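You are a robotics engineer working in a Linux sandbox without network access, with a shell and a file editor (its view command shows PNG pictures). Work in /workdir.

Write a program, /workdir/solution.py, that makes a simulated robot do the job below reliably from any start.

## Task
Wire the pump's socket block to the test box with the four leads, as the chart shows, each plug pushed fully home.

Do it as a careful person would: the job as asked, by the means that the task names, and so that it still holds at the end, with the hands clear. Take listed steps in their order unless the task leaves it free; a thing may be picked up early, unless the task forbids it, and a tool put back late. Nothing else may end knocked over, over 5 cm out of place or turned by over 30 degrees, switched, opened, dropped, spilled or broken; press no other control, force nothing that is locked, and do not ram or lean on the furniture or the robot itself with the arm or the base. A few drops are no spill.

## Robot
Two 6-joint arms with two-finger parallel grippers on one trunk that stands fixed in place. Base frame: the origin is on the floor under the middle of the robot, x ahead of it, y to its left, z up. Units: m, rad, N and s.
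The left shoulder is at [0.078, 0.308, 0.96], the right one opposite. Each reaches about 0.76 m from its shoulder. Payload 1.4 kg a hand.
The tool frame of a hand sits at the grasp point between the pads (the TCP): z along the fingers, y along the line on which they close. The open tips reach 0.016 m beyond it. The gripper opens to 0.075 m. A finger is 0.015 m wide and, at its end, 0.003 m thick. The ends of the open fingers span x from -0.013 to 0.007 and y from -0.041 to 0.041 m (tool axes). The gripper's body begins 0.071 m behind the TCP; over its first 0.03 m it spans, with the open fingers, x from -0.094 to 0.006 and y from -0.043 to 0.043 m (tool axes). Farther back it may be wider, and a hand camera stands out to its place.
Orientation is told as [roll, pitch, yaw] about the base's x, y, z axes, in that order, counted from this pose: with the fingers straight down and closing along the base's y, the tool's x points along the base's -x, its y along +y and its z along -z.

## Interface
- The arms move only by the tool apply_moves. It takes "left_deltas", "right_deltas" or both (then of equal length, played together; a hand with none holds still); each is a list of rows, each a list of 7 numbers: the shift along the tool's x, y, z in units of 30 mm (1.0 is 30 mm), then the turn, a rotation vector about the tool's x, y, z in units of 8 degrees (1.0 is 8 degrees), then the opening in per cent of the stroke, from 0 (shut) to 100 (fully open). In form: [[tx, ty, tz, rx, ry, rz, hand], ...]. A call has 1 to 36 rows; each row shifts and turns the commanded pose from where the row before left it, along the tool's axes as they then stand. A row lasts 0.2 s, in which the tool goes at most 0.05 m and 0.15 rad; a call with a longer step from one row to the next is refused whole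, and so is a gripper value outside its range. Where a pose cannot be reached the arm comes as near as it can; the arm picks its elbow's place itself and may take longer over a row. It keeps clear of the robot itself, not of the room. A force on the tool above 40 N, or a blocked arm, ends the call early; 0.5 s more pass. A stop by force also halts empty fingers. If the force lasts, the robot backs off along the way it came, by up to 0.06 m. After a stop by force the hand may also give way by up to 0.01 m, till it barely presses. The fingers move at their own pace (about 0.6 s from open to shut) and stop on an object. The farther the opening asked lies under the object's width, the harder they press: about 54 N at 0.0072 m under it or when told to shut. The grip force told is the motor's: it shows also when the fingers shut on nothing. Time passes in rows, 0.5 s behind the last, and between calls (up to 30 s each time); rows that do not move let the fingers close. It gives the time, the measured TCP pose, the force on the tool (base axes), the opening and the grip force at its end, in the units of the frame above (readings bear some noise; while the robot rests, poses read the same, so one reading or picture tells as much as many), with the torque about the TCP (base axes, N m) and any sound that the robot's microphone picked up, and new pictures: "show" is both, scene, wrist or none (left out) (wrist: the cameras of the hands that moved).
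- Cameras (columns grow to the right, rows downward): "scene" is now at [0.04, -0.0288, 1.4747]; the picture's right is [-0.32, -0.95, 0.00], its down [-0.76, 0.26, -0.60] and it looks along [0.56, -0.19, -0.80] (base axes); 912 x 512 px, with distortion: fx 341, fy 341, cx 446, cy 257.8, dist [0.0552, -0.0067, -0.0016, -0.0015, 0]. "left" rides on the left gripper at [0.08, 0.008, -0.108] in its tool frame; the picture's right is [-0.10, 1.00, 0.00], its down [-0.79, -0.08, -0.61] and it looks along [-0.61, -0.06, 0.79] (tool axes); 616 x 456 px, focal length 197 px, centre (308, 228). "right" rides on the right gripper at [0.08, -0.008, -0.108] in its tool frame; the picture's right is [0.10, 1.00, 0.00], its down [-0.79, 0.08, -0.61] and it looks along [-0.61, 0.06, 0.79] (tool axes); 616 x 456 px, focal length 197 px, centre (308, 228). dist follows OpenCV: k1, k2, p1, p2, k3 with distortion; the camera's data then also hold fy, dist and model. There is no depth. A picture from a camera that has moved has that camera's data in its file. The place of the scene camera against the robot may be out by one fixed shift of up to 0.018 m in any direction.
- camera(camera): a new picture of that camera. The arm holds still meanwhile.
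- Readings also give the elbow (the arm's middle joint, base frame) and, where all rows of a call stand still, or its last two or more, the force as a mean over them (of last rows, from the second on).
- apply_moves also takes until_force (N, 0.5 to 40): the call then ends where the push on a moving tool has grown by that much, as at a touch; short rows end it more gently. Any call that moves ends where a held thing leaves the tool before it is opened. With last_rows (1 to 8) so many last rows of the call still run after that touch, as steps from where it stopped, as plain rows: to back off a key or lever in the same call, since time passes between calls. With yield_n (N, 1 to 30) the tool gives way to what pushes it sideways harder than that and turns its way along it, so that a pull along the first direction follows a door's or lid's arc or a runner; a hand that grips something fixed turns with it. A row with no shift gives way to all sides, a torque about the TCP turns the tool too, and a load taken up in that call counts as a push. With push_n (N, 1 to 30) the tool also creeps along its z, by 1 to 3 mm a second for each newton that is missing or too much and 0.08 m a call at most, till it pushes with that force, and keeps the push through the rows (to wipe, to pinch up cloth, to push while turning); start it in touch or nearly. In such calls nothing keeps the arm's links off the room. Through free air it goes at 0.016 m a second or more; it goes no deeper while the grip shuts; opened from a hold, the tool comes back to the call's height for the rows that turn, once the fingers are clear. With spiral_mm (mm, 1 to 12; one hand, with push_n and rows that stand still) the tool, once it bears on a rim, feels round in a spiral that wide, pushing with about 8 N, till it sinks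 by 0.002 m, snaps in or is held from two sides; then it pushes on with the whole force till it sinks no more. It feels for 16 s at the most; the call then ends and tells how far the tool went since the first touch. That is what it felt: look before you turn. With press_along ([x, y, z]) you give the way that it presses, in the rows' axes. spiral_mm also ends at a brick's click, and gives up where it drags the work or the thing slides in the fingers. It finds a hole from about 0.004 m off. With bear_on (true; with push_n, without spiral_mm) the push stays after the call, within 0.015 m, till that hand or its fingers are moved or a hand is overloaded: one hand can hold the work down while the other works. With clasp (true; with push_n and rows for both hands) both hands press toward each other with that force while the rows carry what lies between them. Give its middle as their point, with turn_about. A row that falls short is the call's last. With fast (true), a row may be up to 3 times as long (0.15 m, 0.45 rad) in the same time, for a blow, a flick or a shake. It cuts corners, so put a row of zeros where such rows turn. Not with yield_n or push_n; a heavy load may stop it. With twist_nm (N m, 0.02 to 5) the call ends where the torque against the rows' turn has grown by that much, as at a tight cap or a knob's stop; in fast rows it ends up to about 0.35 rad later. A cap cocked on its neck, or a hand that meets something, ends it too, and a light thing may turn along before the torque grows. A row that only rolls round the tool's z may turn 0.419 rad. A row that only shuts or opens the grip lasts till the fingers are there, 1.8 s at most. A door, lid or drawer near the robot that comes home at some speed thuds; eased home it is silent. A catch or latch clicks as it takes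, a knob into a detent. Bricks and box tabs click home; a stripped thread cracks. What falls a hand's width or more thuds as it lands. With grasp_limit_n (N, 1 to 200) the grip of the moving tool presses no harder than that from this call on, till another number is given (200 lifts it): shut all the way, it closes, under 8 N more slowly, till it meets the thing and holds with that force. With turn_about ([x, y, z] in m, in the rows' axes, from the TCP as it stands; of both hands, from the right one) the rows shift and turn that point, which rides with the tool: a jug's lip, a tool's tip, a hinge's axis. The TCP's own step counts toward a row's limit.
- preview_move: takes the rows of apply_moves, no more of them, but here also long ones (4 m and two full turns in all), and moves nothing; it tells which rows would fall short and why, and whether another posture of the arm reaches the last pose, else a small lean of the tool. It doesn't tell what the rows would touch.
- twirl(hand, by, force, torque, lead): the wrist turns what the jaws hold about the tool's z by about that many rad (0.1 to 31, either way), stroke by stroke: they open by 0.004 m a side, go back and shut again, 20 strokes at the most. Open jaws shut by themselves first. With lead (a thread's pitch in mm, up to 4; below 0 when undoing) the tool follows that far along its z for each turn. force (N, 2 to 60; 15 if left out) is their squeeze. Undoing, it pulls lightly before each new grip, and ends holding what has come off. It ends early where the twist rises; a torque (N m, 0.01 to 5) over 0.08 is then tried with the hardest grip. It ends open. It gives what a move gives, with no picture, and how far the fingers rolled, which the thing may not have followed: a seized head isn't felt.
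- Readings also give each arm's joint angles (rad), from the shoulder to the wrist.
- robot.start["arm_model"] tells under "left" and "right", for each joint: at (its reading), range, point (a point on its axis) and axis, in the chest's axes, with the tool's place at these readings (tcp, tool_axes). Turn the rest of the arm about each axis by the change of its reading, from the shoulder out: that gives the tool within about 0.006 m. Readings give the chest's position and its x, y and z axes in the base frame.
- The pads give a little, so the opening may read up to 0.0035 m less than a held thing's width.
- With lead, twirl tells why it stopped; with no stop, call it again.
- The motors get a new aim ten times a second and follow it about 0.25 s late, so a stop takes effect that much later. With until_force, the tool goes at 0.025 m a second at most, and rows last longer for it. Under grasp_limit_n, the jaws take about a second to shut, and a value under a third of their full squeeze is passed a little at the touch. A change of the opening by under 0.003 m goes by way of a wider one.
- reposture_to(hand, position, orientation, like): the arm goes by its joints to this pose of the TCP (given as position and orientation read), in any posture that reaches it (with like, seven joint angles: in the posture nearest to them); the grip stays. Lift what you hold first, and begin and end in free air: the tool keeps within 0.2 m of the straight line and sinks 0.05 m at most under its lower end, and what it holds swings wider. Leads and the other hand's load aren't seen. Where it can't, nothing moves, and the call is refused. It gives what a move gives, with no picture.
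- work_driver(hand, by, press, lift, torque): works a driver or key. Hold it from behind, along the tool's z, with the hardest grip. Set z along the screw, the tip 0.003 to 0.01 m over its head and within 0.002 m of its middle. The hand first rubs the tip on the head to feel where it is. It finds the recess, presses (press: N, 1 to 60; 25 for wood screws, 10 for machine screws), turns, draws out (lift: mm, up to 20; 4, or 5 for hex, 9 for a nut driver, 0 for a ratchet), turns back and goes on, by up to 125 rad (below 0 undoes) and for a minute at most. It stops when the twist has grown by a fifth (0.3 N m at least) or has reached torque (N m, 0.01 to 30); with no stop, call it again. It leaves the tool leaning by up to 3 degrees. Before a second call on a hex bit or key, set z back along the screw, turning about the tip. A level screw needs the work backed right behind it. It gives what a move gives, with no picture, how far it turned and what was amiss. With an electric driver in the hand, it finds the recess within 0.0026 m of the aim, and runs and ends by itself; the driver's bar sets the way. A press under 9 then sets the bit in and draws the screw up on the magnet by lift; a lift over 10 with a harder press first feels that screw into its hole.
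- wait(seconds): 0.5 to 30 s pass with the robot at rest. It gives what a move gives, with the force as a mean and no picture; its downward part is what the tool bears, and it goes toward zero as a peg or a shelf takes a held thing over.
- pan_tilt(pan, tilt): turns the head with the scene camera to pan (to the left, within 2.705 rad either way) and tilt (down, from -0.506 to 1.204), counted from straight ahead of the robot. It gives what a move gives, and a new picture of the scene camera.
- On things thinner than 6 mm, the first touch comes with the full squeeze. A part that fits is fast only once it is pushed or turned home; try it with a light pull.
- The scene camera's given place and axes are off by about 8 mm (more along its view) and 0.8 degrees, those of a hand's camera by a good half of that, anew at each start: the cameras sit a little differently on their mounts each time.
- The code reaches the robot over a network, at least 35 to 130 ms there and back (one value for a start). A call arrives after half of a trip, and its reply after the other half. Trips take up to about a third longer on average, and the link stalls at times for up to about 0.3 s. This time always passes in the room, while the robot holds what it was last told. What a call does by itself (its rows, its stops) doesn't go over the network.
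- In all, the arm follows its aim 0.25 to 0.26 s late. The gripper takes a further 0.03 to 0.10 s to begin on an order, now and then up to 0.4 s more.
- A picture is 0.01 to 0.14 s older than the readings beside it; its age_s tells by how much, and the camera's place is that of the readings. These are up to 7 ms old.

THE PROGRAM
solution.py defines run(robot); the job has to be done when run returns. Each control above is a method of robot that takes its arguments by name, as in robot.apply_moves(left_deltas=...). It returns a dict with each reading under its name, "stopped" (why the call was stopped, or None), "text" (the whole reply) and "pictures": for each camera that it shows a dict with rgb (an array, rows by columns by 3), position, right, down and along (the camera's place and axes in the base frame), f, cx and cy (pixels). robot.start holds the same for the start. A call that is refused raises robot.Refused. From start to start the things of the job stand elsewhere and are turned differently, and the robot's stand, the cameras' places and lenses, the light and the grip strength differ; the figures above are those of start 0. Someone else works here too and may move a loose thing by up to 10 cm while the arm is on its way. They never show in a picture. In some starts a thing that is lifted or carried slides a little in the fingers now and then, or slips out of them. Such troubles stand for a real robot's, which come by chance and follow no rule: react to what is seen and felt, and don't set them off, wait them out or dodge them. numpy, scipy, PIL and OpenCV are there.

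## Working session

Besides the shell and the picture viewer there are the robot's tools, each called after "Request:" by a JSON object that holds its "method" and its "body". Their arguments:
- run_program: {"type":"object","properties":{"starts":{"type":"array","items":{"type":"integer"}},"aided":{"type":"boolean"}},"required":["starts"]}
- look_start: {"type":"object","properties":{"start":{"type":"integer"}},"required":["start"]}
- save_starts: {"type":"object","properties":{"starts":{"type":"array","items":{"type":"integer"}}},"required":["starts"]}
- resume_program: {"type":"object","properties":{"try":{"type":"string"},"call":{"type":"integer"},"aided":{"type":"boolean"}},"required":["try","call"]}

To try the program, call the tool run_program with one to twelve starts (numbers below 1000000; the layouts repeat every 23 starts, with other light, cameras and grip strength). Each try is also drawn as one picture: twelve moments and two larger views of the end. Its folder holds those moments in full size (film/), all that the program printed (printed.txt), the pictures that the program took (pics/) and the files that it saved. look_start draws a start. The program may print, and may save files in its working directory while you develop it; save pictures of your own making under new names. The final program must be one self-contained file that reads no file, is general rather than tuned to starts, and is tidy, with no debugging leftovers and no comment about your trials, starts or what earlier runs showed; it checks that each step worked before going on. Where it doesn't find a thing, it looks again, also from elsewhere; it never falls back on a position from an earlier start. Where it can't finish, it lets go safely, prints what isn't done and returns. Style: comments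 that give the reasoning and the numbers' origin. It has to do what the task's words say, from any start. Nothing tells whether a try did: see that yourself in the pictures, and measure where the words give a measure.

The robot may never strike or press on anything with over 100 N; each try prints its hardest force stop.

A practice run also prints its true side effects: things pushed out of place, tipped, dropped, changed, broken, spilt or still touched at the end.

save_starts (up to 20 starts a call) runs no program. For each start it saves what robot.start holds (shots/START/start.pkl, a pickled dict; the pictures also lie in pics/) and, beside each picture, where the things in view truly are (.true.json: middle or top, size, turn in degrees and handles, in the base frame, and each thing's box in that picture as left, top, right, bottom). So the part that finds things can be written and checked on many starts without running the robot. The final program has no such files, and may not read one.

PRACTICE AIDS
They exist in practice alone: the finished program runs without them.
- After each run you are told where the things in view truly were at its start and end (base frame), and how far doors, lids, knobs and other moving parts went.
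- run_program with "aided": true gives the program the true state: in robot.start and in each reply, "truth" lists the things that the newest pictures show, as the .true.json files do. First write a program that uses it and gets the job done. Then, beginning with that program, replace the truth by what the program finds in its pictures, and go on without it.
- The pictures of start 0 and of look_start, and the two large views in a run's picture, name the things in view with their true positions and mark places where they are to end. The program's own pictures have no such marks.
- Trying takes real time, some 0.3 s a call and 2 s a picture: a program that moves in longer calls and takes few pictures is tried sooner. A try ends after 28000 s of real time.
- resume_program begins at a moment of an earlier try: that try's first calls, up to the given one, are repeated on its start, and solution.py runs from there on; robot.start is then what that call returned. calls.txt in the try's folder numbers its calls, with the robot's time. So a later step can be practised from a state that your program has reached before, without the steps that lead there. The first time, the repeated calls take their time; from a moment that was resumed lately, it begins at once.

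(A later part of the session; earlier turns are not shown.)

```bash
cd /workdir; cat > nn.sh <<'E'
#!/bin/bash
grep -v -e creep -e align -e slide -e 'seen.*doubt [4-9]' -e 'seen.*doubt [1-9][0-9]' -e '  f [12]' -e before -e ' near ' runs/$1/notes.txt | sed 's/cmd-pos \[[^]]*\]//' | cut -c1-${2:-170}
E
chmod +x nn.sh; ./nn.sh 020_start1 | head -230
```

```text
31 right match 0.86 mount 0.08 fit 0.85 n 7 [-10.3 -21.    2.6  -7.7   2.    0.6   7.8 -12.6  -0.4 -53.5   7.3  12.6   0.6   4.9   5.2]
58 left match 0.86 mount 0.08 fit 0.83 n 8 [ 21.6 -15.2  -1.9  -1.8 -12.2  -4.   -9.  -14.1  10.9  28.3  -3.7  30.4   7.8  13.6  -4.7]
58 == green EARTH
61 view left (-20,175,200 h-0) truth (128,109,-38 h16 t90) (142,57,-38 h16 t90)
61    seen green (123,113,-38 h16) 0.80 38 doubt 0.0
61    seen green (137,61,-38 h-166) 0.72 0 doubt 1.5
61   do fit_plug 0.72 left ['(123,113,-38 h16)', '(114,112,-26 h6)']
65    hover (123,112,-38 h15) 0.77 truth (128,109,-38 h16 t90) (142,57,-38 h16 t90)
65    costs [0.3 0.5 0.6]
69    down pos [109.1 110.2 -26.9]  goal-pos [ 4.1 -1.2  1.1 -0.4 -0.3 -0.3] F [-3.   0.5  4.7] w 0.0261
70    shut pos [110. 110. -27.]   F [-1.1 -0.3  6.4] w 0.0125
76    carried True pos [-88.9  -0.3  52.8]   F [-2.   4.1  0.2] w 0.0124
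79    in hand [ 0.6 -4.1  2.8] 0.54 ahead 2.8 true (-48.0,-5.8,7.0 t90) rel (9.7,-3.6,1.3)
84    touch [-6.6  1.4  2.9] true (-30.0,-1.8,5.0 t90) rel (9.3,-3.4,1.2)
91    8 N [ 0.5 -0.4 -2.3] true (-23.0,-4.8,-1.0 t91) rel (9.2,-4.0,0.9)
95       ! ['heard: snap']
98    pressed [13.6 -0.  -2. ] heard: snap
102    seated EARTH [6.8] 0.77 truth (-16,-4,0 h0 t90) (143,54,-39 h14 t90)
102 == green PE
105 view left (-20,175,200 h-0) truth (-16,-4,0 h0 t90) (143,54,-39 h14 t90)
108 view left (20,315,180 h10) truth (-16,-4,0 h0 t90) (143,54,-39 h14 t90)
111 view left (-100,275,160 h-0) truth (-16,-4,0 h0 t90) (143,54,-39 h14 t90)
111    seen green (-28,55,-38 h56) 0.55 8 doubt 3.0
114 view left (-100,45,140 h-0) truth (-16,-4,0 h0 t90) (143,54,-39 h14 t90)
117 view left (-110,-165,120 h-0) truth (-16,-4,0 h0 t90) (143,54,-39 h14 t90)
122 view right (-110,-245,120 h-0) truth (-16,-4,0 h0 t90) (143,54,-39 h14 t90)
125 view right (-100,-455,140 h-0) truth (-16,-4,0 h0 t90) (143,54,-39 h14 t90)
128 view right (-20,-585,200 h-0) truth (-16,-4,0 h0 t90) (143,54,-39 h14 t90)
128 == yellow 12 uF
131 view right (-20,-585,200 h-0) truth (224,-497,-38 h-38 t90) (191,-539,-38 h-38 t90)
131    seen yellow (226,-495,-38 h-35) 0.85 38 doubt 0.0
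131    seen yellow (191,-536,-38 h-36) 0.84 38 doubt 0.0
131   do drag -0.65 right ['(226,-495,-38 h-35)', '(-1,-494,-25 h66)', '(-114,-607,-25 h32)']
134    profile [0.  0.  0.  0.  0.  0.  0.  0.7 3.5 7.5 9.2 8.9 7.3 4.3 0.9 0.  0.  0.  0. ]
137    down pos [  -1.7 -494.6  -25.4]  goal-pos [-0.7  1.2  0.3  0.2  0.2  0. ] F [-0.9 -1.1  4.5] w 0.0221
138    dragged pos [  -2.6 -493.8  -25.5]   F [-1.  -1.8  5.4] w 0.0
141 == yellow 12 uF
144 view right (-20,-585,200 h-0) truth (230,-498,-38 h-40 t90) (188,-540,-38 h-28 t90)
144    seen yellow (190,-537,-38 h-27) 0.86 38 doubt 0.0
144    seen yellow (231,-495,-38 h-36) 0.82 38 doubt 0.0
144   do fit_plug 0.46 right ['(190,-537,-38 h-27)', '(181,-534,-26 h-17)']
147    hover (187,-539,-38 h-28) 0.88 truth (230,-498,-38 h-40 t90) (188,-540,-38 h-28 t90)
147    costs [0.5 0.5]
150    down pos [ 178.4 -535.8  -27.3]  goal-pos [-0.4  0.6  1.5  0.   0.1 -0.2] F [-0.4 -0.2  3. ] w 0.026
151    shut pos [ 179.4 -536.1  -27.5]   F [ 0.8 -1.1  3.2] w 0.0117
158    carried True pos [ -90.5 -376.8   49.6]   F [ 3.1 -1.6 -1. ] w 0.0117
161    in hand [-2.7 -0.7 -3.9] 0.85 ahead -1.7 true (-49.0,-377.7,7.0 t90) rel (-0.7,-4.1,0.1)
167    touch [-0.1 -0.2  2.6] true (-29.0,-379.7,1.0 t89) rel (-0.7,-4.4,-0.3)
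172    8 N [3.8 0.2 1.9] true (-25.0,-378.7,0.0 t90) rel (-0.6,-3.8,-0.3)
174       ! ['stopped in row 5 (right hand): the arm was blocked; the commanded pose is now the measured one']
176       ! ['heard: snap', 'stopped in row 11 (right hand): the arm was blocked; the commanded pose is now the measured one']
178    pressed [12.7  0.2  1.8] heard: snap
182    seated 12 uF [4.7] 0.85 truth (254,-470,-39 h-177 t90) (-16,-379,0 h0 t90)
182 == yellow Z
186 view right (-20,-585,200 h-0) truth (254,-470,-39 h-177 t90) (-16,-379,0 h0 t90)
186    seen yellow (233,-468,-38 h1) 0.69 38 doubt 0.0
189 view right (-100,-455,140 h-0) truth (254,-470,-39 h-177 t90) (-16,-379,0 h0 t90)
189    seen yellow (220,-468,-38 h-1) 0.54 38 doubt 3.2
192 view right (-110,-245,120 h-0) truth (254,-470,-39 h-177 t90) (-16,-379,0 h0 t90)
195 view left (-110,-165,120 h-0) truth (254,-470,-39 h-177 t90) (-16,-379,0 h0 t90)
198 view left (-100,45,140 h-0) truth (254,-470,-39 h-177 t90) (-16,-379,0 h0 t90)
198   do drag 5.43 right ['(233,-468,-38 h1)', '(-33,-484,-25 h-4)', '(-136,-446,-25 h-3)']
203    profile [ 0.   0.   0.   0.   0.   0.   0.   2.5  7.2  9.8 10.   9.5  6.8  2.2  0.   0.   0.   0.   0. ]
206    down pos [ -34.3 -482.8  -25.1]  goal-pos [ 1.4 -0.2  0.  -0.3  0.1 -0.2] F [-2.7  0.   8.8] w 0.0219
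207    dragged pos [ -32.6 -484.9  -25.1]   F [-3.9 -1.3  8.8] w 0.0
210 == yellow Z
214 view right (-20,-585,200 h-0) truth (254,-470,-39 h-176 t90) (-16,-379,0 h0 t90)
214    seen yellow (234,-468,-38 h2) 0.72 38 doubt 0.0
217 view right (-100,-455,140 h-0) truth (254,-470,-39 h-176 t90) (-16,-379,0 h0 t90)
217    seen yellow (218,-468,-38 h-2) 0.61 38 doubt 1.5
220 view right (-110,-245,120 h-0) truth (254,-470,-39 h-176 t90) (-16,-379,0 h0 t90)
223 view left (-110,-165,120 h-0) truth (254,-470,-39 h-176 t90) (-16,-379,0 h0 t90)
226 view left (-100,45,140 h-0) truth (254,-470,-39 h-176 t90) (-16,-379,0 h0 t90)
229 view left (-20,175,200 h-0) truth (254,-470,-39 h-176 t90) (-16,-379,0 h0 t90)
232 view left (20,315,180 h10) truth (254,-470,-39 h-176 t90) (-16,-379,0 h0 t90)
235 view left (-100,275,160 h-0) truth (254,-470,-39 h-176 t90) (-16,-379,0 h0 t90)
235   do drag 6.92 right ['(218,-468,-38 h-2)', '(-61,-477,-25 h-23)', '(-139,-400,-25 h-10)']
240    profile [0.  0.  0.  0.  0.2 2.9 6.8 9.2 9.8 8.8 6.2 2.3 0.1 0.  0.  0.  0.  0.  0. ]
243    down pos [ -63.  -477.4  -24.5]  goal-pos [ 1.7 -1.  -0.5  0.1 -0.8 -0. ] F [-1.8 -0.9  7.6] w 0.0221
244    pinched pos [ -62.1 -476.6  -24.7]   F [-2.8  0.7  7.5] w 0.0015
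246    dragged pos [-138.8 -400.5  -21.6]   F [ 0.2 -0.1  2.3] w 0.0017
249 == yellow Z
252 view right (-100,-455,140 h-0) truth (173,-466,-39 h-169 t90) (-16,-379,0 h0 t90)
252    seen yellow (160,-464,-38 h11) 0.82 8 doubt 0.0
252   do fit_plug 0.50 right ['(160,-464,-38 h11)', '(150,-467,-26 h21)']
255    hover (156,-464,-38 h10) 0.89 truth (173,-466,-39 h-169 t90) (-16,-379,0 h0 t90)
255    costs [0.5 0.5]
259    down pos [ 148.8 -467.6  -27.1]  goal-pos [-1.8  0.   1.3  0.1  0.4  0. ] F [-0.2  0.4  1.9] w 0.0258
260    shut pos [ 149.2 -467.5  -27.3]   F [-2.7  1.   3.4] w 0.0118
269    carried True pos [ -91.3 -136.8   48.3]   F [0.3 0.  2.7] w 0.0118
272    in hand [-2.8 -1.9 -0.9] 0.83 ahead -2.2 true (-33.0,-139.7,5.0 t89) rel (14.5,-3.7,-0.7)
278    touch [-1.2  0.9  2.4] true (-14.0,-138.7,4.0 t88) rel (15.0,-4.3,0.1)
283    8 N [ 5.8 -0.1 -0.4] true (-7.0,-138.8,0.0 t90) rel (15.0,-3.9,-0.5)
287       ! ['heard: snap']
290    pressed [13.8  0.1 -0.7] heard: snap
294    seated Z [3.3] 0.83 truth (-0,-139,0 h-180 t89) (-16,-379,0 h0 t90)
294 == blue V
297 view left (-20,175,200 h-0) truth (268,214,-38 h-17 t90) (252,163,-38 h-17 t90)
297    seen blue (248,161,-38 h-17) 0.81 38 doubt 0.0
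297    seen blue (259,213,-38 h-18) 0.80 38 doubt 0.0
297   do drag 1.42 left ['(248,161,-38 h-17)', '(179,178,-25 h-8)', '(109,178,-25 h-7)']
300    profile [ 0.   0.   0.   0.   0.   0.   0.   0.   0.   2.2  7.9 10.  10.   9.3  4.3  0.4  0.   0.   0. ]
303    down pos [178.5 180.7 -26.2]  goal-pos [ 0.9  0.2  1.1  0.1 -0.3  0.3] F [-0.4  0.   3.9] w 0.0214
304    pinched pos [179.7 183.9 -26.4]   F [0.1 0.3 4.1] w 0.0008
306    dragged pos [108.4 181.6 -22.3]   F [0.8 0.  1.2] w 0.0008
309 == blue V
312 view left (-20,175,200 h-0) truth (268,215,-38 h-17 t90) (184,168,-38 h-11 t90)
312    seen blue (181,170,-38 h-12) 0.84 38 doubt 0.0
312    seen blue (259,217,-38 h-17) 0.71 38 doubt 0.0
312   do drag -1.05 left ['(259,217,-38 h-17)', '(174,249,-25 h-25)', '(71,212,-25 h4)']
315    profile [ 0.   0.   0.   0.   0.   0.   0.   0.   0.   0.1  2.3  7.5 10.  10.   8.4  3.3  0.1  0.   0. ]
318    down pos [176.3 252.5 -26.6]  goal-pos [-0.6 -0.1  1.5  0.1  0.2  0.3] F [-2.3  0.2  4.9] w 0.0222
319    dragged pos [177.7 252.9 -26.5]   F [-2.3 -0.7  4.1] w 0.0001
322 == blue V
325 view left (20,315,180 h10) truth (269,215,-38 h-20 t90) (184,168,-38 h-11 t90)
325    seen blue (181,167,-38 h-12) 0.87 38 doubt 0.0
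325    seen blue (268,213,-38 h-20) 0.85 38 doubt 0.0
325    seen blue (309,370,-38 h5) 0.59 0 doubt 3.6
325   do fit_plug 0.01 left ['(181,167,-38 h-12)', '(171,169,-26 h-12)']
328    hover (182,168,-38 h-12) 0.84 truth (269,215,-38 h-20 t90) (184,168,-38 h-11 t90)
328    costs [0.  0.2 0.2 0.4 0.4]
331    down pos [173.1 170.7 -27.6]  goal-pos [-1.2 -0.9  1.8 -0.4  0.4  0.1] F [-1.3  0.   2.9] w 0.0266
332    shut pos [173.3 170.7 -27.8]   F [-3.2 -0.6  3.5] w 0.0121
344    carried False pos [-89.7  98.8  49.5]   F [ 4.4  0.  -1.6] w 0.0121
344    PUT DOWN
350 == blue V
353 view left (-100,45,140 h-0) truth (264,213,-39 h6 t90) (-77,91,-34 h-33 t84)
353    seen blue (-76,92,-38 h-32) 0.87 31 doubt 0.0
353   do fit_plug 0.39 left ['(-76,92,-38 h-32)', '(-83,99,-26 h-52)']
356    hover (-78,89,-38 h-29) 0.82 truth (264,213,-39 h6 t90) (-77,91,-34 h-33 t84)
356    costs [1.  1.  1.6 0.5 1.4]
359    down pos [-86.8  97.6 -27.6]  goal-pos [ 1.3 -2.5  1.8 -0.1 -0.3 -0.3] F [-1.   2.4  7.6] w 0.0254
360    shut pos [-85.4  97.3 -27.6]   F [0.6 1.4 4.8] w 0.0119
367    carried False pos [-83.8  97.5  22.8]   F [ 0.3  0.8 -3.2] w 0.0119
367    PUT DOWN
373 == blue V
376 view left (-100,45,140 h-0) truth (263,211,-38 h9 t90) (-81,87,-38 h-53 t90)
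376    seen blue (-83,87,-38 h-54) 0.85 32 doubt 0.0
376   do drag 1.26 left ['(-83,87,-38 h-54)', '(-101,131,-25 h84)', '(-150,82,-25 h84)']
379    profile [ 0.   0.   0.   0.   0.   0.   0.   0.3  1.7  5.5  9.2 10.   9.3  6.6  2.7  0.2  0.   0.   0. ]
382    down pos [-102.8  130.7  -25.8]  goal-pos [ 0.1  0.8  0.8  0.1  0.1 -0.4] F [-0.8 -0.7  5. ] w 0.0215
383    pinched pos [-103.3  130.7  -25.9]   F [ 0.8 -0.8  7.1] w 0.002
385    dragged pos [-150.8   80.6  -21.2]   F [0.2 0.4 1.8] w 0.002
388 == blue V
391 view left (-100,45,140 h-0) truth (227,210,-39 h10 t90) (-120,43,-38 h-35 t90)
391    seen blue (-120,45,-38 h-36) 0.86 34 doubt 0.0
391   do fit_plug 0.10 left ['(-120,45,-38 h-36)', '(-129,51,-26 h-36)']
394    hover (-122,46,-38 h-37) 0.87 truth (227,210,-39 h10 t90) (-120,43,-38 h-35 t90)
394    costs [0.1 0.3 0.3 0.4 0.4]
397    down pos [-132.1   53.7  -27.9]  goal-pos [ 1.8 -1.9  2.1 -0.1  0.1  0. ] F [-3.8  0.6 10.2] w 0.0265
398    shut pos [-130.2   54.2  -27.3]   F [-1.6  1.   5.3] w 0.0118
407    carried False pos [-128.9   53.5   22.6]   F [-0.6  0.2 -4.7] w 0.0118
407    PUT DOWN
413 == blue V
417 view left (-100,45,140 h-0) truth (226,210,-39 h10 t90) (-96,47,-38 h-18 t90)
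417    seen blue (-94,48,-38 h-19) 0.87 34 doubt 0.0
417   do fit_plug 0.07 left ['(-94,48,-38 h-19)', '(-104,51,-26 h-19)']
420    hover (-96,49,-38 h-19) 0.86 truth (226,210,-39 h10 t90) (-96,47,-38 h-18 t90)
420    costs [0.1 0.3 0.3 0.4 0.4]
423    down pos [-110.4   53.7  -27.3]  goal-pos [ 4.9 -1.7  1.5 -0.1 -0.3  0.5] F [-4.4  1.8 11.5] w 0.0263
424    shut pos [-107.7   54.   -27.2]   F [-3.5  0.9  7. ] w 0.0122
433    carried False pos [-108.    53.1   21.7]   F [ 0.   0.7 -3.7] w 0.0121
433    PUT DOWN
439 == blue V
443 view left (-100,45,140 h-0) truth (226,210,-39 h10 t90) (-95,47,-38 h-16 t90)
443    seen blue (-94,49,-38 h-17) 0.87 34 doubt 0.0
443   do drag 1.27 left ['(-94,49,-38 h-17)', '(-131,71,-25 h-69)', '(-160,99,-25 h-37)']
446    profile [0.  0.  0.4 2.4 5.6 8.1 9.5 9.6 7.4 4.6 2.2 0.6 0.  0.  0.  0.  0.  0.  0. ]
452    down pos [-132.5   67.2  -26. ]  goal-pos [-1.4  2.6  1.   0.4  0.3  0.1] F [0.9 2.3 6.5] w 0.0222
453    pinched pos [-131.3   66.6  -25.8]   F [-1.8  2.1  6.7] w 0.0017
455    dragged pos [-159.4   99.6  -21.1]   F [-0.3 -0.9  2.6] w 0.0016
458 == blue N
461 view left (-100,45,140 h-0) truth (226,210,-39 h10 t90) (-122,75,-38 h-27 t90)
461    seen blue (-123,77,-38 h-28) 0.86 34 doubt 0.0
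461   do fit_plug 0.04 left ['(-123,77,-38 h-28)', '(-132,81,-26 h-28)']
464    hover (-125,78,-38 h-29) 0.87 truth (226,210,-39 h10 t90) (-122,75,-38 h-27 t90)
464    costs [0.1 0.2 0.4 0.4 0.8]
467    down pos [-137.2   83.6  -27.5]  goal-pos [ 3.1 -1.1  1.7  0.  -0.1 -0.1] F [-3.4  0.   8. ] w 0.026
468    shut pos [-135.5   84.6  -27.4]   F [-0.9 -0.2  5.2] w 0.012
474    carried False pos [-133.5   83.6   23.9]   F [-0.1  0.7 -3.5] w 0.0116
474    PUT DOWN
480 == blue N
484 view left (-100,45,140 h-0) truth (225,209,-39 h10 t90) (-96,79,-38 h-5 t90)
484    seen blue (-94,82,-38 h-6) 0.88 35 doubt 0.0
484   do fit_plug 0.10 left ['(-94,82,-38 h-6)', '(-104,83,-26 h-6)']
487    hover (-96,83,-38 h-7) 0.88 truth (225,209,-39 h10 t90) (-96,79,-38 h-5 t90)
487    costs [0.1 0.5 0.3 1.  0.4]
490    down pos [-108.7   84.   -27.4]  goal-pos [ 2.6 -0.2  1.6 -0.1  0.   0.4] F [-3.3  1.   9.3] w 0.026
491    shut pos [-105.7   83.6  -27. ]   F [-2.8  0.5  5.9] w 0.0117
496    carried False pos [-104.7   82.2   22.8]   F [-0.3  0.2 -3.3] w 0.0117
496    PUT DOWN
503 == blue N
507 view left (-100,45,140 h-0) truth (225,209,-39 h10 t90) (-98,79,-38 h-9 t90)
507    seen blue (-98,81,-38 h-10) 0.87 35 doubt 0.0
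507   do drag 1.45 left ['(-98,81,-38 h-10)', '(-140,119,-25 h75)', '(-178,132,-25 h75)']
510    profile [ 0.   0.   0.   0.   0.   0.   0.   1.2  6.   9.7 10.   9.6  7.3  3.2  0.3  0.   0.   0.   0. ]
513    down pos [-140.8  119.1  -26.1]  goal-pos [-0.7 -0.1  1.1  0.1  0.  -0.5] F [-2.  -0.4  6.5] w 0.0219
514    pinched pos [-140.8  119.1  -26.1]   F [-1.4 -0.5  6.5] w 0.0016
516    dragged pos [-177.   133.   -20.5]   F [ 0.8 -0.2  1.9] w 0.0014
519 == blue N
522 view left (-100,45,140 h-0) truth (203,206,-39 h9 t90) (-136,86,-38 h-19 t90)
522    seen blue (-136,87,-38 h-20) 0.86 36 doubt 0.0
522   do fit_plug 0.29 left ['(-136,87,-38 h-20)', '(-145,92,-26 h-30)']
526    hover (-137,88,-38 h-21) 0.86 truth (203,206,-39 h9 t90) (-136,86,-38 h-19 t90)
526    costs [0.5 0.4]
531       ! ['stopped in row 6 (left hand): the force on the tool passed its limit at 40 N (the readings are from after the stop); the commanded pose is now the mea']
531    down pos [-145.5   95.7  -27.3]  goal-pos [ 0.1 -1.9  1.5 -0.3 -0.1 -0.3] F [-2.1  1.3  3.5] w 0.0259
532    shut pos [-145.2   95.6  -27. ]   F [ 0.   0.2 -0.3] w 0.0117
538    carried False pos [-143.2   96.4   24.7]   F [ 0.8  0.3 -3.8] w 0.0116
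538    PUT DOWN
544 == blue N
547 view left (-100,45,140 h-0) truth (203,205,-38 h11 t90) (-131,83,-38 h-40 t90)
547    seen blue (-133,85,-38 h-41) 0.85 36 doubt 0.0
547   do drag 1.39 left ['(-133,85,-38 h-41)', '(-155,141,-25 h62)', '(-184,170,-25 h62)']
550    profile [0.  0.  0.  0.  0.  0.  0.  0.1 1.6 6.5 9.7 9.9 9.1 6.  1.8 0.1 0.  0.  0. ]
553    down pos [-159.   142.3  -26.1]  goal-pos [ 2.  -0.1  1.1  0.  -0.1 -0.4] F [-1.  -0.8  7. ] w 0.0227
554    pinched pos [-159.7  142.8  -26. ]   F [-2.3 -0.4  8.5] w 0.0016
556    dragged pos [-183.5  168.   -20.3]   F [ 0.  -1.   2.4] w 0.0016
559 == blue N
562 view left (-100,45,140 h-0) truth (202,206,-39 h9 t90) (-157,110,-38 h-39 t90)
562    seen blue (-159,112,-38 h-40) 0.83 36 doubt 0.0
562   do fit_plug 0.18 left ['(-159,112,-38 h-40)', '(-166,119,-26 h-50)']
565    hover (-161,113,-38 h-40) 0.86 truth (202,206,-39 h9 t90) (-157,110,-38 h-39 t90)
565    costs [0.2 0.3]
570    down pos [-169.3  123.2  -28.3]  goal-pos [ 1.6 -2.4  2.5  0.1  0.1 -0.5] F [-4.2  2.4 11.6] w 0.0263
571    shut pos [-167.4  122.6  -27.7]   F [-0.8  1.2  7.3] w 0.0115
578    carried False pos [-166.3  123.4   23.7]   F [ 0.4 -0.3 -3.5] w 0.0115
578    PUT DOWN
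584 == blue N
587 view left (-100,45,140 h-0) truth (202,206,-38 h9 t90) (-156,110,-38 h-49 t90)
```

```bash
cd /workdir; ./nn.sh 020_start1 | tail -n +231 | grep -v -e 'hover' -e 'costs' -e 'down pos' -e 'profile' -e 'shut pos' | head -70; echo; echo ---- 3; ./nn.sh 020_start3 | grep -v -e 'costs' -e 'down pos' -e 'profile' -e 'shut pos' -e touch -e '8 N'
```

```text
587    seen blue (-157,110,-38 h-50) 0.86 36 doubt 0.0
587   do drag 1.45 left ['(-157,110,-38 h-50)', '(-170,169,-25 h50)', '(-180,208,-25 h50)']
594    pinched pos [-175.1  173.2  -26.4]   F [-2.1 -0.9  8.7] w 0.0019
596    dragged pos [-180.2  206.3  -21.7]   F [-0.6 -1.2  2.9] w 0.0019
599 == blue N
602 view left (-100,45,140 h-0) truth (202,206,-39 h9 t90) (-169,144,-38 h-57 t90)
602    seen blue (-172,145,-38 h-58) 0.84 36 doubt 0.0
602   do fit_plug 0.10 left ['(-172,145,-38 h-58)', '(-177,154,-26 h-58)']
615    carried False pos [-179.7  155.3   22.6]   F [ 1.1 -1.5 -2.9] w 0.0121
615    PUT DOWN
621 == red L
627 view right (-20,-585,200 h-0) truth (37,-643,-38 h17 t90) (53,-694,-38 h17 t90)
627    seen red (38,-639,-38 h17) 0.89 11 doubt 0.0
627    seen red (54,-691,-38 h17) 0.87 12 doubt 0.0
627   do fit_plug 0.02 right ['(38,-639,-38 h17)', '(28,-642,-26 h17)']
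641    carried True pos [ -89.6 -214.4   51.3]   F [-2.8 -4.5  0.4] w 0.0123
644    in hand [-2.6 -0.2 -5. ] 0.84 ahead 0.9 true (-53.0,-216.7,6.0 t90) rel (-0.7,-4.0,1.8)
649    touch [ 1.  -0.   4.4] true (-30.0,-218.7,3.0 t90) rel (-0.2,-3.5,1.0)
654    8 N [7.1 0.2 1.4] true (-24.0,-218.7,0.0 t91) rel (-0.3,-4.0,1.5)
658       ! ['heard: snap']
661    pressed [13.7  0.3  1.1] heard: snap
665    seated L [3.9] 0.86 truth (-16,-219,0 h0 t90) (11,-600,-39 h-67 t90)
665 == red U
669 view right (-20,-585,200 h-0) truth (-16,-219,0 h0 t90) (11,-600,-39 h-67 t90)
669    seen red (10,-599,-38 h-67) 0.90 21 doubt 0.0
669   do fit_plug 0.01 right ['(10,-599,-38 h-67)', '(7,-590,-26 h-67)']
684    carried True pos [-90.3 -45.4  45.3]   F [0.7 0.1 1.6] w 0.0117
687    in hand [-1.6 -0.1 -7.3] 0.88 ahead -1.2 true (-46.0,-46.8,9.0 t91) rel (1.7,-4.2,0.0)
693    touch [-0.7 -0.1  3.9] true (-28.0,-48.7,0.0 t90) rel (1.3,-3.5,0.2)
699    8 N [ 4.9 -0.1  3.7] true (-22.0,-48.7,0.0 t91) rel (1.6,-3.6,0.7)
701       ! ['heard: snap']
704    pressed [11.6 -0.   3.6] heard: snap
708    seated U [3.9] 0.82 truth (-16,-219,0 h0 t90) (-16,-49,0 h0 t90)
711    seated EARTH [-3.4] 0.70 truth (-16,-4,0 h0 t90) (142,55,-39 h12 t90)
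711    seated 12 uF [2.7] 0.80 truth (-0,-139,0 h-180 t90) (-16,-379,0 h0 t90)
711    seated Z [4.] 0.78 truth (-0,-139,0 h-180 t90) (-16,-379,0 h0 t90)
711    seated L [2.1] 0.82 truth (-16,-219,0 h0 t90) (-16,-49,0 h0 t90)
711    seated U [1.1] 0.80 truth (-16,-219,0 h0 t90) (-16,-49,0 h0 t90)
714    seated EARTH [3.7] 0.81 truth (-16,-4,0 h0 t90) (142,55,-39 h12 t90)
714    seated 12 uF [-0.8] 0.83 truth (-0,-139,0 h-180 t90) (-16,-379,0 h0 t90)
714    seated Z [3.6] 0.81 truth (-0,-139,0 h-180 t90) (-16,-379,0 h0 t90)
714    seated L [2.3] 0.84 truth (-16,-219,0 h0 t90) (-16,-49,0 h0 t90)
714    seated U [3.3] 0.85 truth (-16,-219,0 h0 t90) (-16,-49,0 h0 t90)

---- 3
31 right match 0.87 mount 0.07 fit 0.75 n 8 [ 18.9 -11.2  -5.7 -12.8  -4.8  -1.6  -9.6  -9.6   0.1  59.3 -63.7  25.5  -6.4   3.2   1.3]
60 left match 0.87 mount 0.07 fit 0.86 n 8 [ 16.2   9.6  -2.    2.7 -19.5  -2.8  -4.1  -7.5  10.1 -12.8 -15.6  -4.6  12.1  12.4  -3.7]
60 == green EARTH
63 view left (-20,175,200 h-0) truth (210,109,-38 h-18 t90) (193,58,-38 h-18 t90)
63    seen green (201,112,-38 h-17) 0.74 38 doubt 0.0
63    seen green (179,63,-38 h-17) 0.65 38 doubt 0.6
63   do drag -1.17 left ['(179,63,-38 h-17)', '(70,82,-25 h3)', '(-8,159,-25 h-29)']
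70    dragged pos [ 70.3  82.2 -25.5]   F [-1.7  1.5  5.8] w 0.0
73 == green EARTH
77 view left (-20,175,200 h-0) truth (210,109,-38 h-18 t90) (194,56,-38 h-17 t90)
77    seen green (202,112,-38 h-19) 0.74 38 doubt 0.0
77    seen green (185,61,-38 h-16) 0.67 38 doubt 0.0
77   do drag 0.41 left ['(185,61,-38 h-16)', '(24,95,-25 h-29)', '(-79,133,-25 h-15)']
84    pinched pos [ 25.3  96.3 -25.2]   F [-0.7  0.7  5.3] w 0.001
86    dragged pos [-79.7 133.1 -20.1]   F [ 1.1 -0.5  2. ] w 0.001
89 == green EARTH
92 view left (-20,175,200 h-0) truth (163,116,-38 h-7 t90) (87,89,-38 h-28 t90)
92    seen green (84,90,-38 h-28) 0.81 38 doubt 0.0
92    seen green (158,119,-38 h-6) 0.79 38 doubt 0.0
92   do fit_plug 0.02 left ['(158,119,-38 h-6)', '(148,120,-26 h-6)']
96    hover (157,119,-38 h-6) 0.67 truth (163,116,-38 h-7 t90) (87,89,-38 h-28 t90)
107    carried True pos [-88.6   0.5  52.3]   F [-2.5  3.8  1.6] w 0.0124
110    in hand [ 1.  -1.8 -5.3] 0.67 ahead -1.5 true (-45.0,-7.8,7.0 t89) rel (5.4,-4.6,1.0)
126       ! ['stopped in row 5 (left hand): the arm was blocked; the commanded pose is now the measured one']
128       ! ['heard: snap', 'stopped in row 10 (left hand): the arm was blocked; the commanded pose is now the measured one']
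130    pressed [11.5  0.3 -0.2] heard: snap
134    seated EARTH [4.5] 0.83 truth (-16,-5,0 h0 t89) (91,66,-39 h155 t90)
134 == green PE
138 view left (-20,175,200 h-0) truth (-16,-5,0 h0 t89) (91,66,-39 h155 t90)
138    seen green (72,75,-38 h-26) 0.83 18 doubt 0.0
138   do fit_plug 0.12 left ['(72,75,-38 h-26)', '(63,80,-26 h-26)']
141    hover (72,76,-38 h-25) 0.70 truth (-16,-5,0 h0 t89) (91,66,-39 h155 t90)
154    carried True pos [ -88.5 -293.3   49.3]   F [0.1 0.  1.9] w 0.012
157    in hand [ 0.7 -2.8  3. ] 0.65 ahead -1.7 true (-30.0,-298.9,5.0 t88) rel (20.1,-5.2,0.1)
173       ! ['heard: snap']
176    pressed [13.7  0.4 -2. ] heard: snap
180    seated PE [4.6] 0.75 truth (-16,-5,0 h0 t90) (-0,-300,0 h179 t89)
180 == yellow 12 uF
186 view right (-20,-585,200 h-0) truth (160,-496,-38 h-17 t90) (144,-546,-38 h-16 t90)
186    seen yellow (160,-491,-38 h-16) 0.85 38 doubt 0.0
186    seen yellow (142,-542,-38 h-18) 0.84 38 doubt 0.0
186   do fit_plug 0.49 right ['(160,-491,-38 h-16)', '(150,-490,-26 h4)']
189    hover (159,-490,-38 h-16) 0.87 truth (160,-496,-38 h-17 t90) (144,-546,-38 h-16 t90)
200    carried True pos [ -88.6 -376.5   51.4]   F [-2.3 -2.6  0.2] w 0.0118
203    in hand [-0.9 -0.4 -4.6] 0.87 ahead 0.7 true (-45.0,-378.2,7.0 t91) rel (6.4,-5.7,-0.2)
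216       ! ['stopped in row 5 (right hand): the arm was blocked; the commanded pose is now the measured one']
218       ! ['heard: snap', 'stopped in row 11 (right hand): the arm was blocked; the commanded pose is now the measured one']
220    pressed [10.8  0.   2.1] heard: snap
224    seated 12 uF [5.5] 0.87 truth (-16,-380,0 h1 t91) (146,-544,-38 h-24 t90)
224 == yellow Z
228 view right (-20,-585,200 h-0) truth (-16,-380,0 h1 t91) (146,-544,-38 h-24 t90)
228    seen yellow (145,-539,-38 h-26) 0.83 27 doubt 0.0
228   do drag 1.45 right ['(145,-539,-38 h-26)', '(63,-525,-25 h15)', '(-47,-525,-25 h-2)']
235    pinched pos [  65.8 -526.2  -26. ]   F [-1.  -0.5  3. ] w 0.0007
237    dragged pos [ -44.8 -524.5  -18.1]   F [-0.9  0.8  1.9] w 0.0006
240 == yellow Z
243 view right (-20,-585,200 h-0) truth (-16,-380,0 h1 t91) (38,-546,-38 h-21 t90)
243    seen yellow (38,-541,-38 h-21) 0.87 11 doubt 0.0
243   do fit_plug 0.07 right ['(38,-541,-38 h-21)', '(29,-537,-26 h-21)']
246    hover (39,-542,-38 h-22) 0.85 truth (-16,-380,0 h1 t91) (38,-546,-38 h-21 t90)
257    carried True pos [ -91.6 -134.6   43.8]   F [-0.5  0.   2.4] w 0.0116
260    in hand [-3.1  0.2 -8.2] 0.80 ahead -1.3 true (-49.0,-140.9,7.0 t91) rel (-1.4,-5.0,2.6)
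274       ! ['heard: snap']
277    pressed [11.8  0.1  1.4] heard: snap
281    seated Z [4.8] 0.83 truth (-16,-380,0 h0 t91) (-16,-140,0 h0 t90)
281 == blue V
287 view left (-20,175,200 h-0) truth (47,261,-38 h-33 t90) (17,215,-38 h-33 t90)
287    seen blue (14,214,-38 h-34) 0.85 8 doubt 0.0
287    seen blue (44,259,-38 h-33) 0.84 13 doubt 0.0
287   do fit_plug 0.00 left ['(14,214,-38 h-34)', '(6,220,-26 h-34)']
290    hover (15,216,-38 h-34) 0.84 truth (47,261,-38 h-33 t90) (17,215,-38 h-33 t90)
300    carried True pos [-89.2 -91.4  51.5]   F [-3.4  3.3  0.2] w 0.0121
303    in hand [-1.4  0.1 -7. ] 0.77 ahead -0.9 true (-49.0,-97.6,5.0 t88) rel (3.0,-4.7,1.2)
314       ! ['heard: snap']
317    pressed [11.4  0.2  2.4] heard: snap
321    seated V [3.7] 0.81 truth (46,248,-39 h40 t90) (-16,-95,0 h-1 t89)
321 == blue N
324 view left (-20,175,200 h-0) truth (46,248,-39 h40 t90) (-16,-95,0 h-1 t89)
324    seen blue (42,252,-38 h42) 0.84 16 doubt 0.0
324   do fit_plug 0.00 left ['(42,252,-38 h42)', '(35,245,-26 h42)']
327    hover (45,252,-38 h42) 0.82 truth (46,248,-39 h40 t90) (-16,-95,0 h-1 t89)
338    carried True pos [ -91.  -254.6   48.1]   F [ 0.3 -0.2  1.7] w 0.0116
341    in hand [-1.5 -0.6 -6.1] 0.85 ahead -0.5 true (-53.0,-260.9,5.0 t89) rel (0.2,-5.2,1.2)
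353       ! ['heard: snap']
356    pressed [11.3  0.4  2.1] heard: snap
360    seated N [4.1] 0.83 truth (-16,-260,0 h0 t90) (-16,-95,0 h0 t90)
360 == red L
366 view right (-20,-585,200 h-0) truth (262,-563,-38 h3 t90) (264,-617,-38 h3 t90)
369 view right (-100,-685,160 h-0) truth (262,-563,-38 h3 t90) (264,-617,-38 h3 t90)
372 view right (-100,-455,140 h-0) truth (262,-563,-38 h3 t90) (264,-617,-38 h3 t90)
375 view right (-110,-245,120 h-0) truth (262,-563,-38 h3 t90) (264,-617,-38 h3 t90)
380 view left (-110,-165,120 h-0) truth (262,-563,-38 h3 t90) (264,-617,-38 h3 t90)
383 view left (-100,45,140 h-0) truth (262,-563,-38 h3 t90) (264,-617,-38 h3 t90)
386 view left (-20,175,200 h-0) truth (262,-563,-38 h3 t90) (264,-617,-38 h3 t90)
389 view left (-100,275,160 h-0) truth (262,-563,-38 h3 t90) (264,-617,-38 h3 t90)
392 view left (20,315,180 h10) truth (262,-563,-38 h3 t90) (264,-617,-38 h3 t90)
397    seated EARTH [-3.9] 0.72 truth (-16,-5,0 h0 t90) (-0,-300,0 h179 t90)
397    seated PE [0.8] 0.72 truth (-16,-5,0 h0 t90) (-0,-300,0 h179 t90)
397    seated 12 uF [1.6] 0.82 truth (-16,-380,0 h0 t91) (-16,-140,0 h0 t90)
397    seated Z [1.9] 0.75 truth (-16,-380,0 h0 t91) (-16,-140,0 h0 t90)
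397    seated V [2.] 0.80 truth (-16,-260,0 h0 t90) (-16,-95,0 h0 t90)
397    seated N [2.6] 0.73 truth (-16,-260,0 h0 t90) (-16,-95,0 h0 t90)
402    seated EARTH [-0.] 0.77 truth (-16,-5,0 h0 t90) (-0,-300,0 h179 t90)
402    seated PE [3.] 0.83 truth (-16,-5,0 h0 t90) (-0,-300,0 h179 t90)
402    seated 12 uF [-2.6] 0.81 truth (-16,-380,0 h0 t91) (-16,-140,0 h0 t90)
402    seated Z [2.4] 0.84 truth (-16,-380,0 h0 t91) (-16,-140,0 h0 t90)
402    seated V [3.1] 0.85 truth (-16,-260,0 h0 t90) (-16,-95,0 h0 t90)
402    seated N [0.5] 0.83 truth (-16,-260,0 h0 t90) (-16,-95,0 h0 t90)
```

```bash
cd /workdir; F="-e costs -e down.pos -e profile -e shut.pos -e touch -e 8.N -e hover -e snap -e blocked -e in.hand -e carried.True -e pinched"; ./nn.sh 020_start16 150 | grep -v $F | head -150
```

```text
31 right match 0.68 mount 0.08 fit 0.78 n 8 [ 21.6 -14.6  -0.5  -6.5 -11.8  -1.6 -10.6  -7.2   9.6 -44.8 -38.2  -4.5  -1.9   0.4   5.8]
58 left match 0.68 mount 0.09 fit 1.02 n 8 [ 28.3 -10.8  -3.2   1.5 -10.2 -13.1  -2.9 -26.6  20.9  -0.7  23.3 -32.7  -3.2   4.1  -3.2]
58 == green EARTH
61 view left (-20,175,200 h-0) truth (176,125,-38 h19 t90) (193,74,-38 h19 t90)
61    seen green (190,80,-38 h17) 0.80 38 doubt 0.0
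61    seen green (170,131,-38 h20) 0.73 38 doubt 0.0
61   do drag -0.29 left ['(190,80,-38 h17)', '(-24,86,-25 h-53)', '(-66,241,-25 h-31)']
70    dragged pos [-65.4 241.1 -17.2]   F [ 0.3 -0.6  2.8] w 0.002
73 == green EARTH
76 view left (20,315,180 h10) truth (105,164,-38 h-22 t89) (128,114,-38 h-32 t90)
76    seen green (101,167,-38 h-24) 0.84 16 doubt 0.0
76    seen green (123,118,-38 h-33) 0.82 15 doubt 0.0
76   do fit_plug 0.03 left ['(101,167,-38 h-24)', '(92,171,-26 h-24)']
117    seated EARTH [5.3] 0.79 truth (-16,-6,0 h0 t89) (131,88,-39 h148 t90)
117 == green PE
120 view left (-20,175,200 h-0) truth (-16,-6,0 h0 t89) (131,88,-39 h148 t90)
120    seen green (114,100,-38 h-32) 0.80 19 doubt 0.0
120   do fit_plug 1.04 left ['(114,100,-38 h-32)', '(105,106,-26 h-32)']
134    PUT DOWN
140 == green PE
143 view left (-100,45,140 h-0) truth (-16,-6,0 h0 t90) (-52,-42,-28 h-115 t52)
143    seen green (-51,-40,-38 h-114) 0.70 38 doubt 0.0
143    seen green (-84,63,-38 h-82) 0.52 37 doubt 3.8
148 view right (-110,-245,120 h-0) truth (-16,-6,0 h0 t90) (-52,-42,-28 h-115 t52)
148    seen green (-50,-25,-38 h-104) 0.68 27 doubt 0.0
148    seen green (-66,73,-38 h150) 0.51 12 doubt 3.9
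151 view left (-20,175,200 h-0) truth (-16,-6,0 h0 t90) (-52,-42,-28 h-115 t52)
151    seen green (-57,-40,-38 h-93) 0.64 11 doubt 0.7
151    seen green (-72,10,-38 h120) 0.54 5 doubt 3.2
154 view left (-100,275,160 h-0) truth (-16,-6,0 h0 t90) (-52,-42,-28 h-115 t52)
154    seen green (-51,-41,-38 h-83) 0.61 38 doubt 1.4
154    seen green (-62,-6,-38 h120) 0.53 4 doubt 3.6
157 view left (20,315,180 h10) truth (-16,-6,0 h0 t90) (-52,-42,-28 h-115 t52)
157   do drag 4.53 left ['(-51,-40,-38 h-114)', '(-87,89,-25 h-78)', '(-157,89,-25 h-68)']
161 == green PE
164 view left (-100,45,140 h-0) truth (-16,-6,0 h0 t90) (-52,-42,-28 h-115 t52)
164    seen green (-52,-41,-38 h-115) 0.67 38 doubt 0.0
164    seen green (-53,16,-38 h114) 0.61 6 doubt 1.4
164    seen green (-84,61,-38 h-82) 0.54 37 doubt 3.3
169 view right (-110,-245,120 h-0) truth (-16,-6,0 h0 t90) (-52,-42,-28 h-115 t52)
169    seen green (-51,-26,-38 h-103) 0.69 28 doubt 0.0
169    seen green (-67,71,-38 h147) 0.52 11 doubt 3.8
172 view left (-20,175,200 h-0) truth (-16,-6,0 h0 t90) (-52,-42,-28 h-115 t52)
172    seen green (-59,-42,-38 h-93) 0.64 11 doubt 0.8
172    seen green (-72,7,-38 h120) 0.54 5 doubt 3.1
172    seen green (-98,61,-38 h108) 0.52 11 doubt 3.7
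172   do fit_plug 3.94 right ['(-98,61,-38 h108)', '(-95,52,-26 h108)']
178 == green PE
198 view left (-20,175,200 h-0) truth (-16,-6,0 h0 t90) (-52,-42,-28 h-115 t52)
198    seen green (-59,-40,-38 h-101) 0.67 0 doubt 1.5
201 view left (-100,275,160 h-0) truth (-16,-6,0 h0 t90) (-52,-42,-28 h-115 t52)
201    seen green (-53,-43,-38 h-82) 0.65 38 doubt 0.5
201    seen green (-66,-4,-38 h119) 0.57 4 doubt 2.5
204 view left (20,315,180 h10) truth (-16,-6,0 h0 t90) (-52,-42,-28 h-115 t52)
210 view right (-110,-245,120 h-0) truth (-16,-6,0 h0 t90) (-52,-42,-28 h-115 t52)
210    seen green (-51,-26,-38 h-103) 0.68 28 doubt 0.0
213 view right (-100,-455,140 h-0) truth (-16,-6,0 h0 t90) (-52,-42,-28 h-115 t52)
213   do fit_plug 5.81 right ['(-99,63,-38 h109)', '(-96,54,-26 h109)']
217 == green PE
237 view left (-20,175,200 h-0) truth (-16,-6,0 h0 t90) (-52,-42,-28 h-115 t52)
240 view left (-100,275,160 h-0) truth (-16,-6,0 h0 t90) (-52,-42,-28 h-115 t52)
240    seen green (-58,-43,-38 h-78) 0.53 38 doubt 3.4
243 view left (20,315,180 h10) truth (-16,-6,0 h0 t90) (-52,-42,-28 h-115 t52)
249 view right (-110,-245,120 h-0) truth (-16,-6,0 h0 t90) (-52,-42,-28 h-115 t52)
249    seen green (-50,-25,-38 h-104) 0.68 28 doubt 0.0
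252 view right (-100,-455,140 h-0) truth (-16,-6,0 h0 t90) (-52,-42,-28 h-115 t52)
252   do drag 6.98 left ['(-50,-25,-38 h-104)', '(-164,98,-25 h-70)', '(-175,60,-25 h-104)']
261    dragged pos [-174.2   59.4  -21.4]   F [0.6 0.4 1.8] w 0.0017
264 == green PE
268 view left (-100,45,140 h-0) truth (-16,-6,0 h0 t90) (-41,-39,-28 h-97 t51)
268    seen green (-40,-37,-38 h-96) 0.68 38 doubt 0.0
268    seen green (-53,5,-38 h130) 0.60 4 doubt 1.8
273 view right (-110,-245,120 h-0) truth (-16,-6,0 h0 t90) (-41,-39,-28 h-97 t51)
273    seen green (-39,-26,-38 h-97) 0.74 31 doubt 0.0
273    seen green (-51,55,-38 h-21) 0.57 21 doubt 2.6
273   do fit_plug 2.77 right ['(-51,55,-38 h-21)', '(-60,59,-26 h-21)']
276 == green PE
296 view left (-20,175,200 h-0) truth (-16,-6,0 h0 t90) (-41,-39,-28 h-97 t51)
299 view left (-100,275,160 h-0) truth (-16,-6,0 h0 t90) (-41,-39,-28 h-97 t51)
299    seen green (-57,-25,-38 h-54) 0.70 38 doubt 0.0
302 view left (20,315,180 h10) truth (-16,-6,0 h0 t90) (-41,-39,-28 h-97 t51)
302   do drag 4.23 left ['(-57,-25,-38 h-54)', '(-106,67,-25 h-66)', '(-146,67,-25 h-50)']
319 == green PE
339 view left (-20,175,200 h-0) truth (-16,-6,0 h0 t90) (-41,-39,-28 h-97 t51)
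344 view right (-110,-245,120 h-0) truth (-16,-6,0 h0 t90) (-41,-39,-28 h-97 t51)
344    seen green (-38,-25,-38 h-97) 0.74 30 doubt 0.0
347 view left (-100,275,160 h-0) truth (-16,-6,0 h0 t90) (-41,-39,-28 h-97 t51)
347    seen green (-47,-42,-38 h-61) 0.66 38 doubt 0.2
350 view left (20,315,180 h10) truth (-16,-6,0 h0 t90) (-41,-39,-28 h-97 t51)
350   do drag 4.51 left ['(-47,-42,-38 h-61)', '(-117,83,-25 h-54)', '(-157,83,-25 h-55)']
359    dragged pos [-137.7   75.1  -13. ]   F [ 2.7 -0.4  2. ] w 0.0008
362 == yellow 12 uF
367 view right (-100,-455,140 h-0) truth (142,-477,-38 h27 t90) (188,-524,-38 h21 t90)
367    seen yellow (188,-517,-38 h20) 0.85 6 doubt 0.0
367    seen yellow (143,-469,-38 h27) 0.85 31 doubt 0.0
367   do fit_plug 0.12 right ['(143,-469,-38 h27)', '(134,-474,-26 h27)']
424    seated 12 uF [3.5] 0.87 truth (-16,-381,0 h0 t89) (185,-519,-39 h6 t90)
424 == yellow Z
428 view right (-100,-455,140 h-0) truth (-16,-381,0 h0 t89) (185,-519,-39 h6 t90)
428    seen yellow (189,-511,-38 h5) 0.83 38 doubt 0.0
428    seen yellow (6,-540,-38 h2) 0.55 24 doubt 3.1
428   do fit_plug 0.44 right ['(189,-511,-38 h5)', '(179,-511,-26 h-5)']
467    seated Z [2.3] 0.83 truth (-16,-141,0 h1 t90)
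467 == blue V
470 view left (-20,175,200 h-0) truth (97,265,-38 h28 t90) (123,217,-38 h28 t90)
470    seen blue (94,269,-38 h29) 0.87 38 doubt 0.0
470    seen blue (120,221,-38 h28) 0.85 38 doubt 0.0
470   do fit_plug 0.03 left ['(120,221,-38 h28)', '(111,217,-26 h28)']
491    carried False pos [-89.   96.3  49.9]   F [ 3.1 -1.8 -1.1] w 0.0126
491    PUT DOWN
497 == blue V
500 view left (-100,45,140 h-0) truth (96,267,-39 h29 t90) (-52,116,-38 h106 t90)
500    seen blue (95,275,-38 h30) 0.88 38 doubt 0.0
500    seen blue (-59,136,-38 h-75) 0.85 24 doubt 0.0
500    seen blue (-52,197,-38 h-136) 0.61 17 doubt 1.5
500   do fit_plug 0.04 left ['(-59,136,-38 h-75)', '(-61,146,-26 h-75)']
516    carried False pos [-62.5 149.6  23.7]   F [ 3.1  0.  -3.7] w 0.0122
516    PUT DOWN
522 == blue V
525 view left (-20,175,200 h-0) truth (96,266,-39 h34 t90) (-55,115,-38 h94 t90)
525    seen blue (94,272,-38 h35) 0.85 21 doubt 0.0
525    seen blue (-61,136,-38 h-91) 0.79 22 doubt 0.0
525    seen blue (-52,182,-38 h-134) 0.62 17 doubt 1.1
525    seen blue (-51,127,-38 h160) 0.55 24 doubt 3.0
525   do drag -1.28 left ['(-61,136,-38 h-91)', '(-1,217,-25 h24)', '(-11,256,-25 h24)']
534    dragged pos [-11.7 255.7 -18.9]   F [-1.1 -0.3  3.4] w 0.0009
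537 == blue V
540 view left (-20,175,200 h-0) truth (94,278,-39 h10 t90) (-56,115,-38 h93 t90)
540    seen blue (92,283,-38 h12) 0.86 25 doubt 0.0
540    seen blue (-61,135,-38 h-88) 0.84 38 doubt 0.0
540   do fit_plug 0.06 left ['(92,283,-38 h12)', '(82,281,-26 h12)']
559    carried False pos [-90.2  96.6  49.6]   F [ 4.6 -2.4 -2.4] w 0.0114
559    PUT DOWN
565 == blue V
568 view left (-100,45,140 h-0) truth (-80,87,-30 h1 t64) (-68,132,-39 h-21 t90)
568    seen blue (-69,137,-38 h-19) 0.86 38 doubt 0.0
568    seen blue (-76,93,-38 h7) 0.76 19 doubt 0.0
568    seen blue (-146,96,-38 h135) 0.56 38 doubt 2.6
568   do fit_plug 0.87 left ['(-69,137,-38 h-19)', '(-79,138,-26 h1)']
584    carried False pos [-81.2 137.8  26.2]   F [-0.6  0.  -2.9] w 0.0119
584    PUT DOWN
590 == blue V
593 view left (-20,175,200 h-0) truth (-73,85,-31 h10 t61) (-69,133,-39 h-9 t90)
593    seen blue (-69,139,-38 h-9) 0.88 0 doubt 1.5
593    seen blue (-71,88,-38 h34) 0.80 3 doubt 0.0
593   do fit_plug 1.37 left ['(-71,88,-38 h34)', '(-78,81,-26 h54)']
596 == blue V
599 view left (-100,45,140 h-0) truth (-73,85,-31 h10 t61) (-69,133,-39 h-9 t90)
599    seen blue (-69,139,-38 h-7) 0.88 20 doubt 0.0
599    seen blue (-70,91,-38 h23) 0.74 19 doubt 1.5
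```

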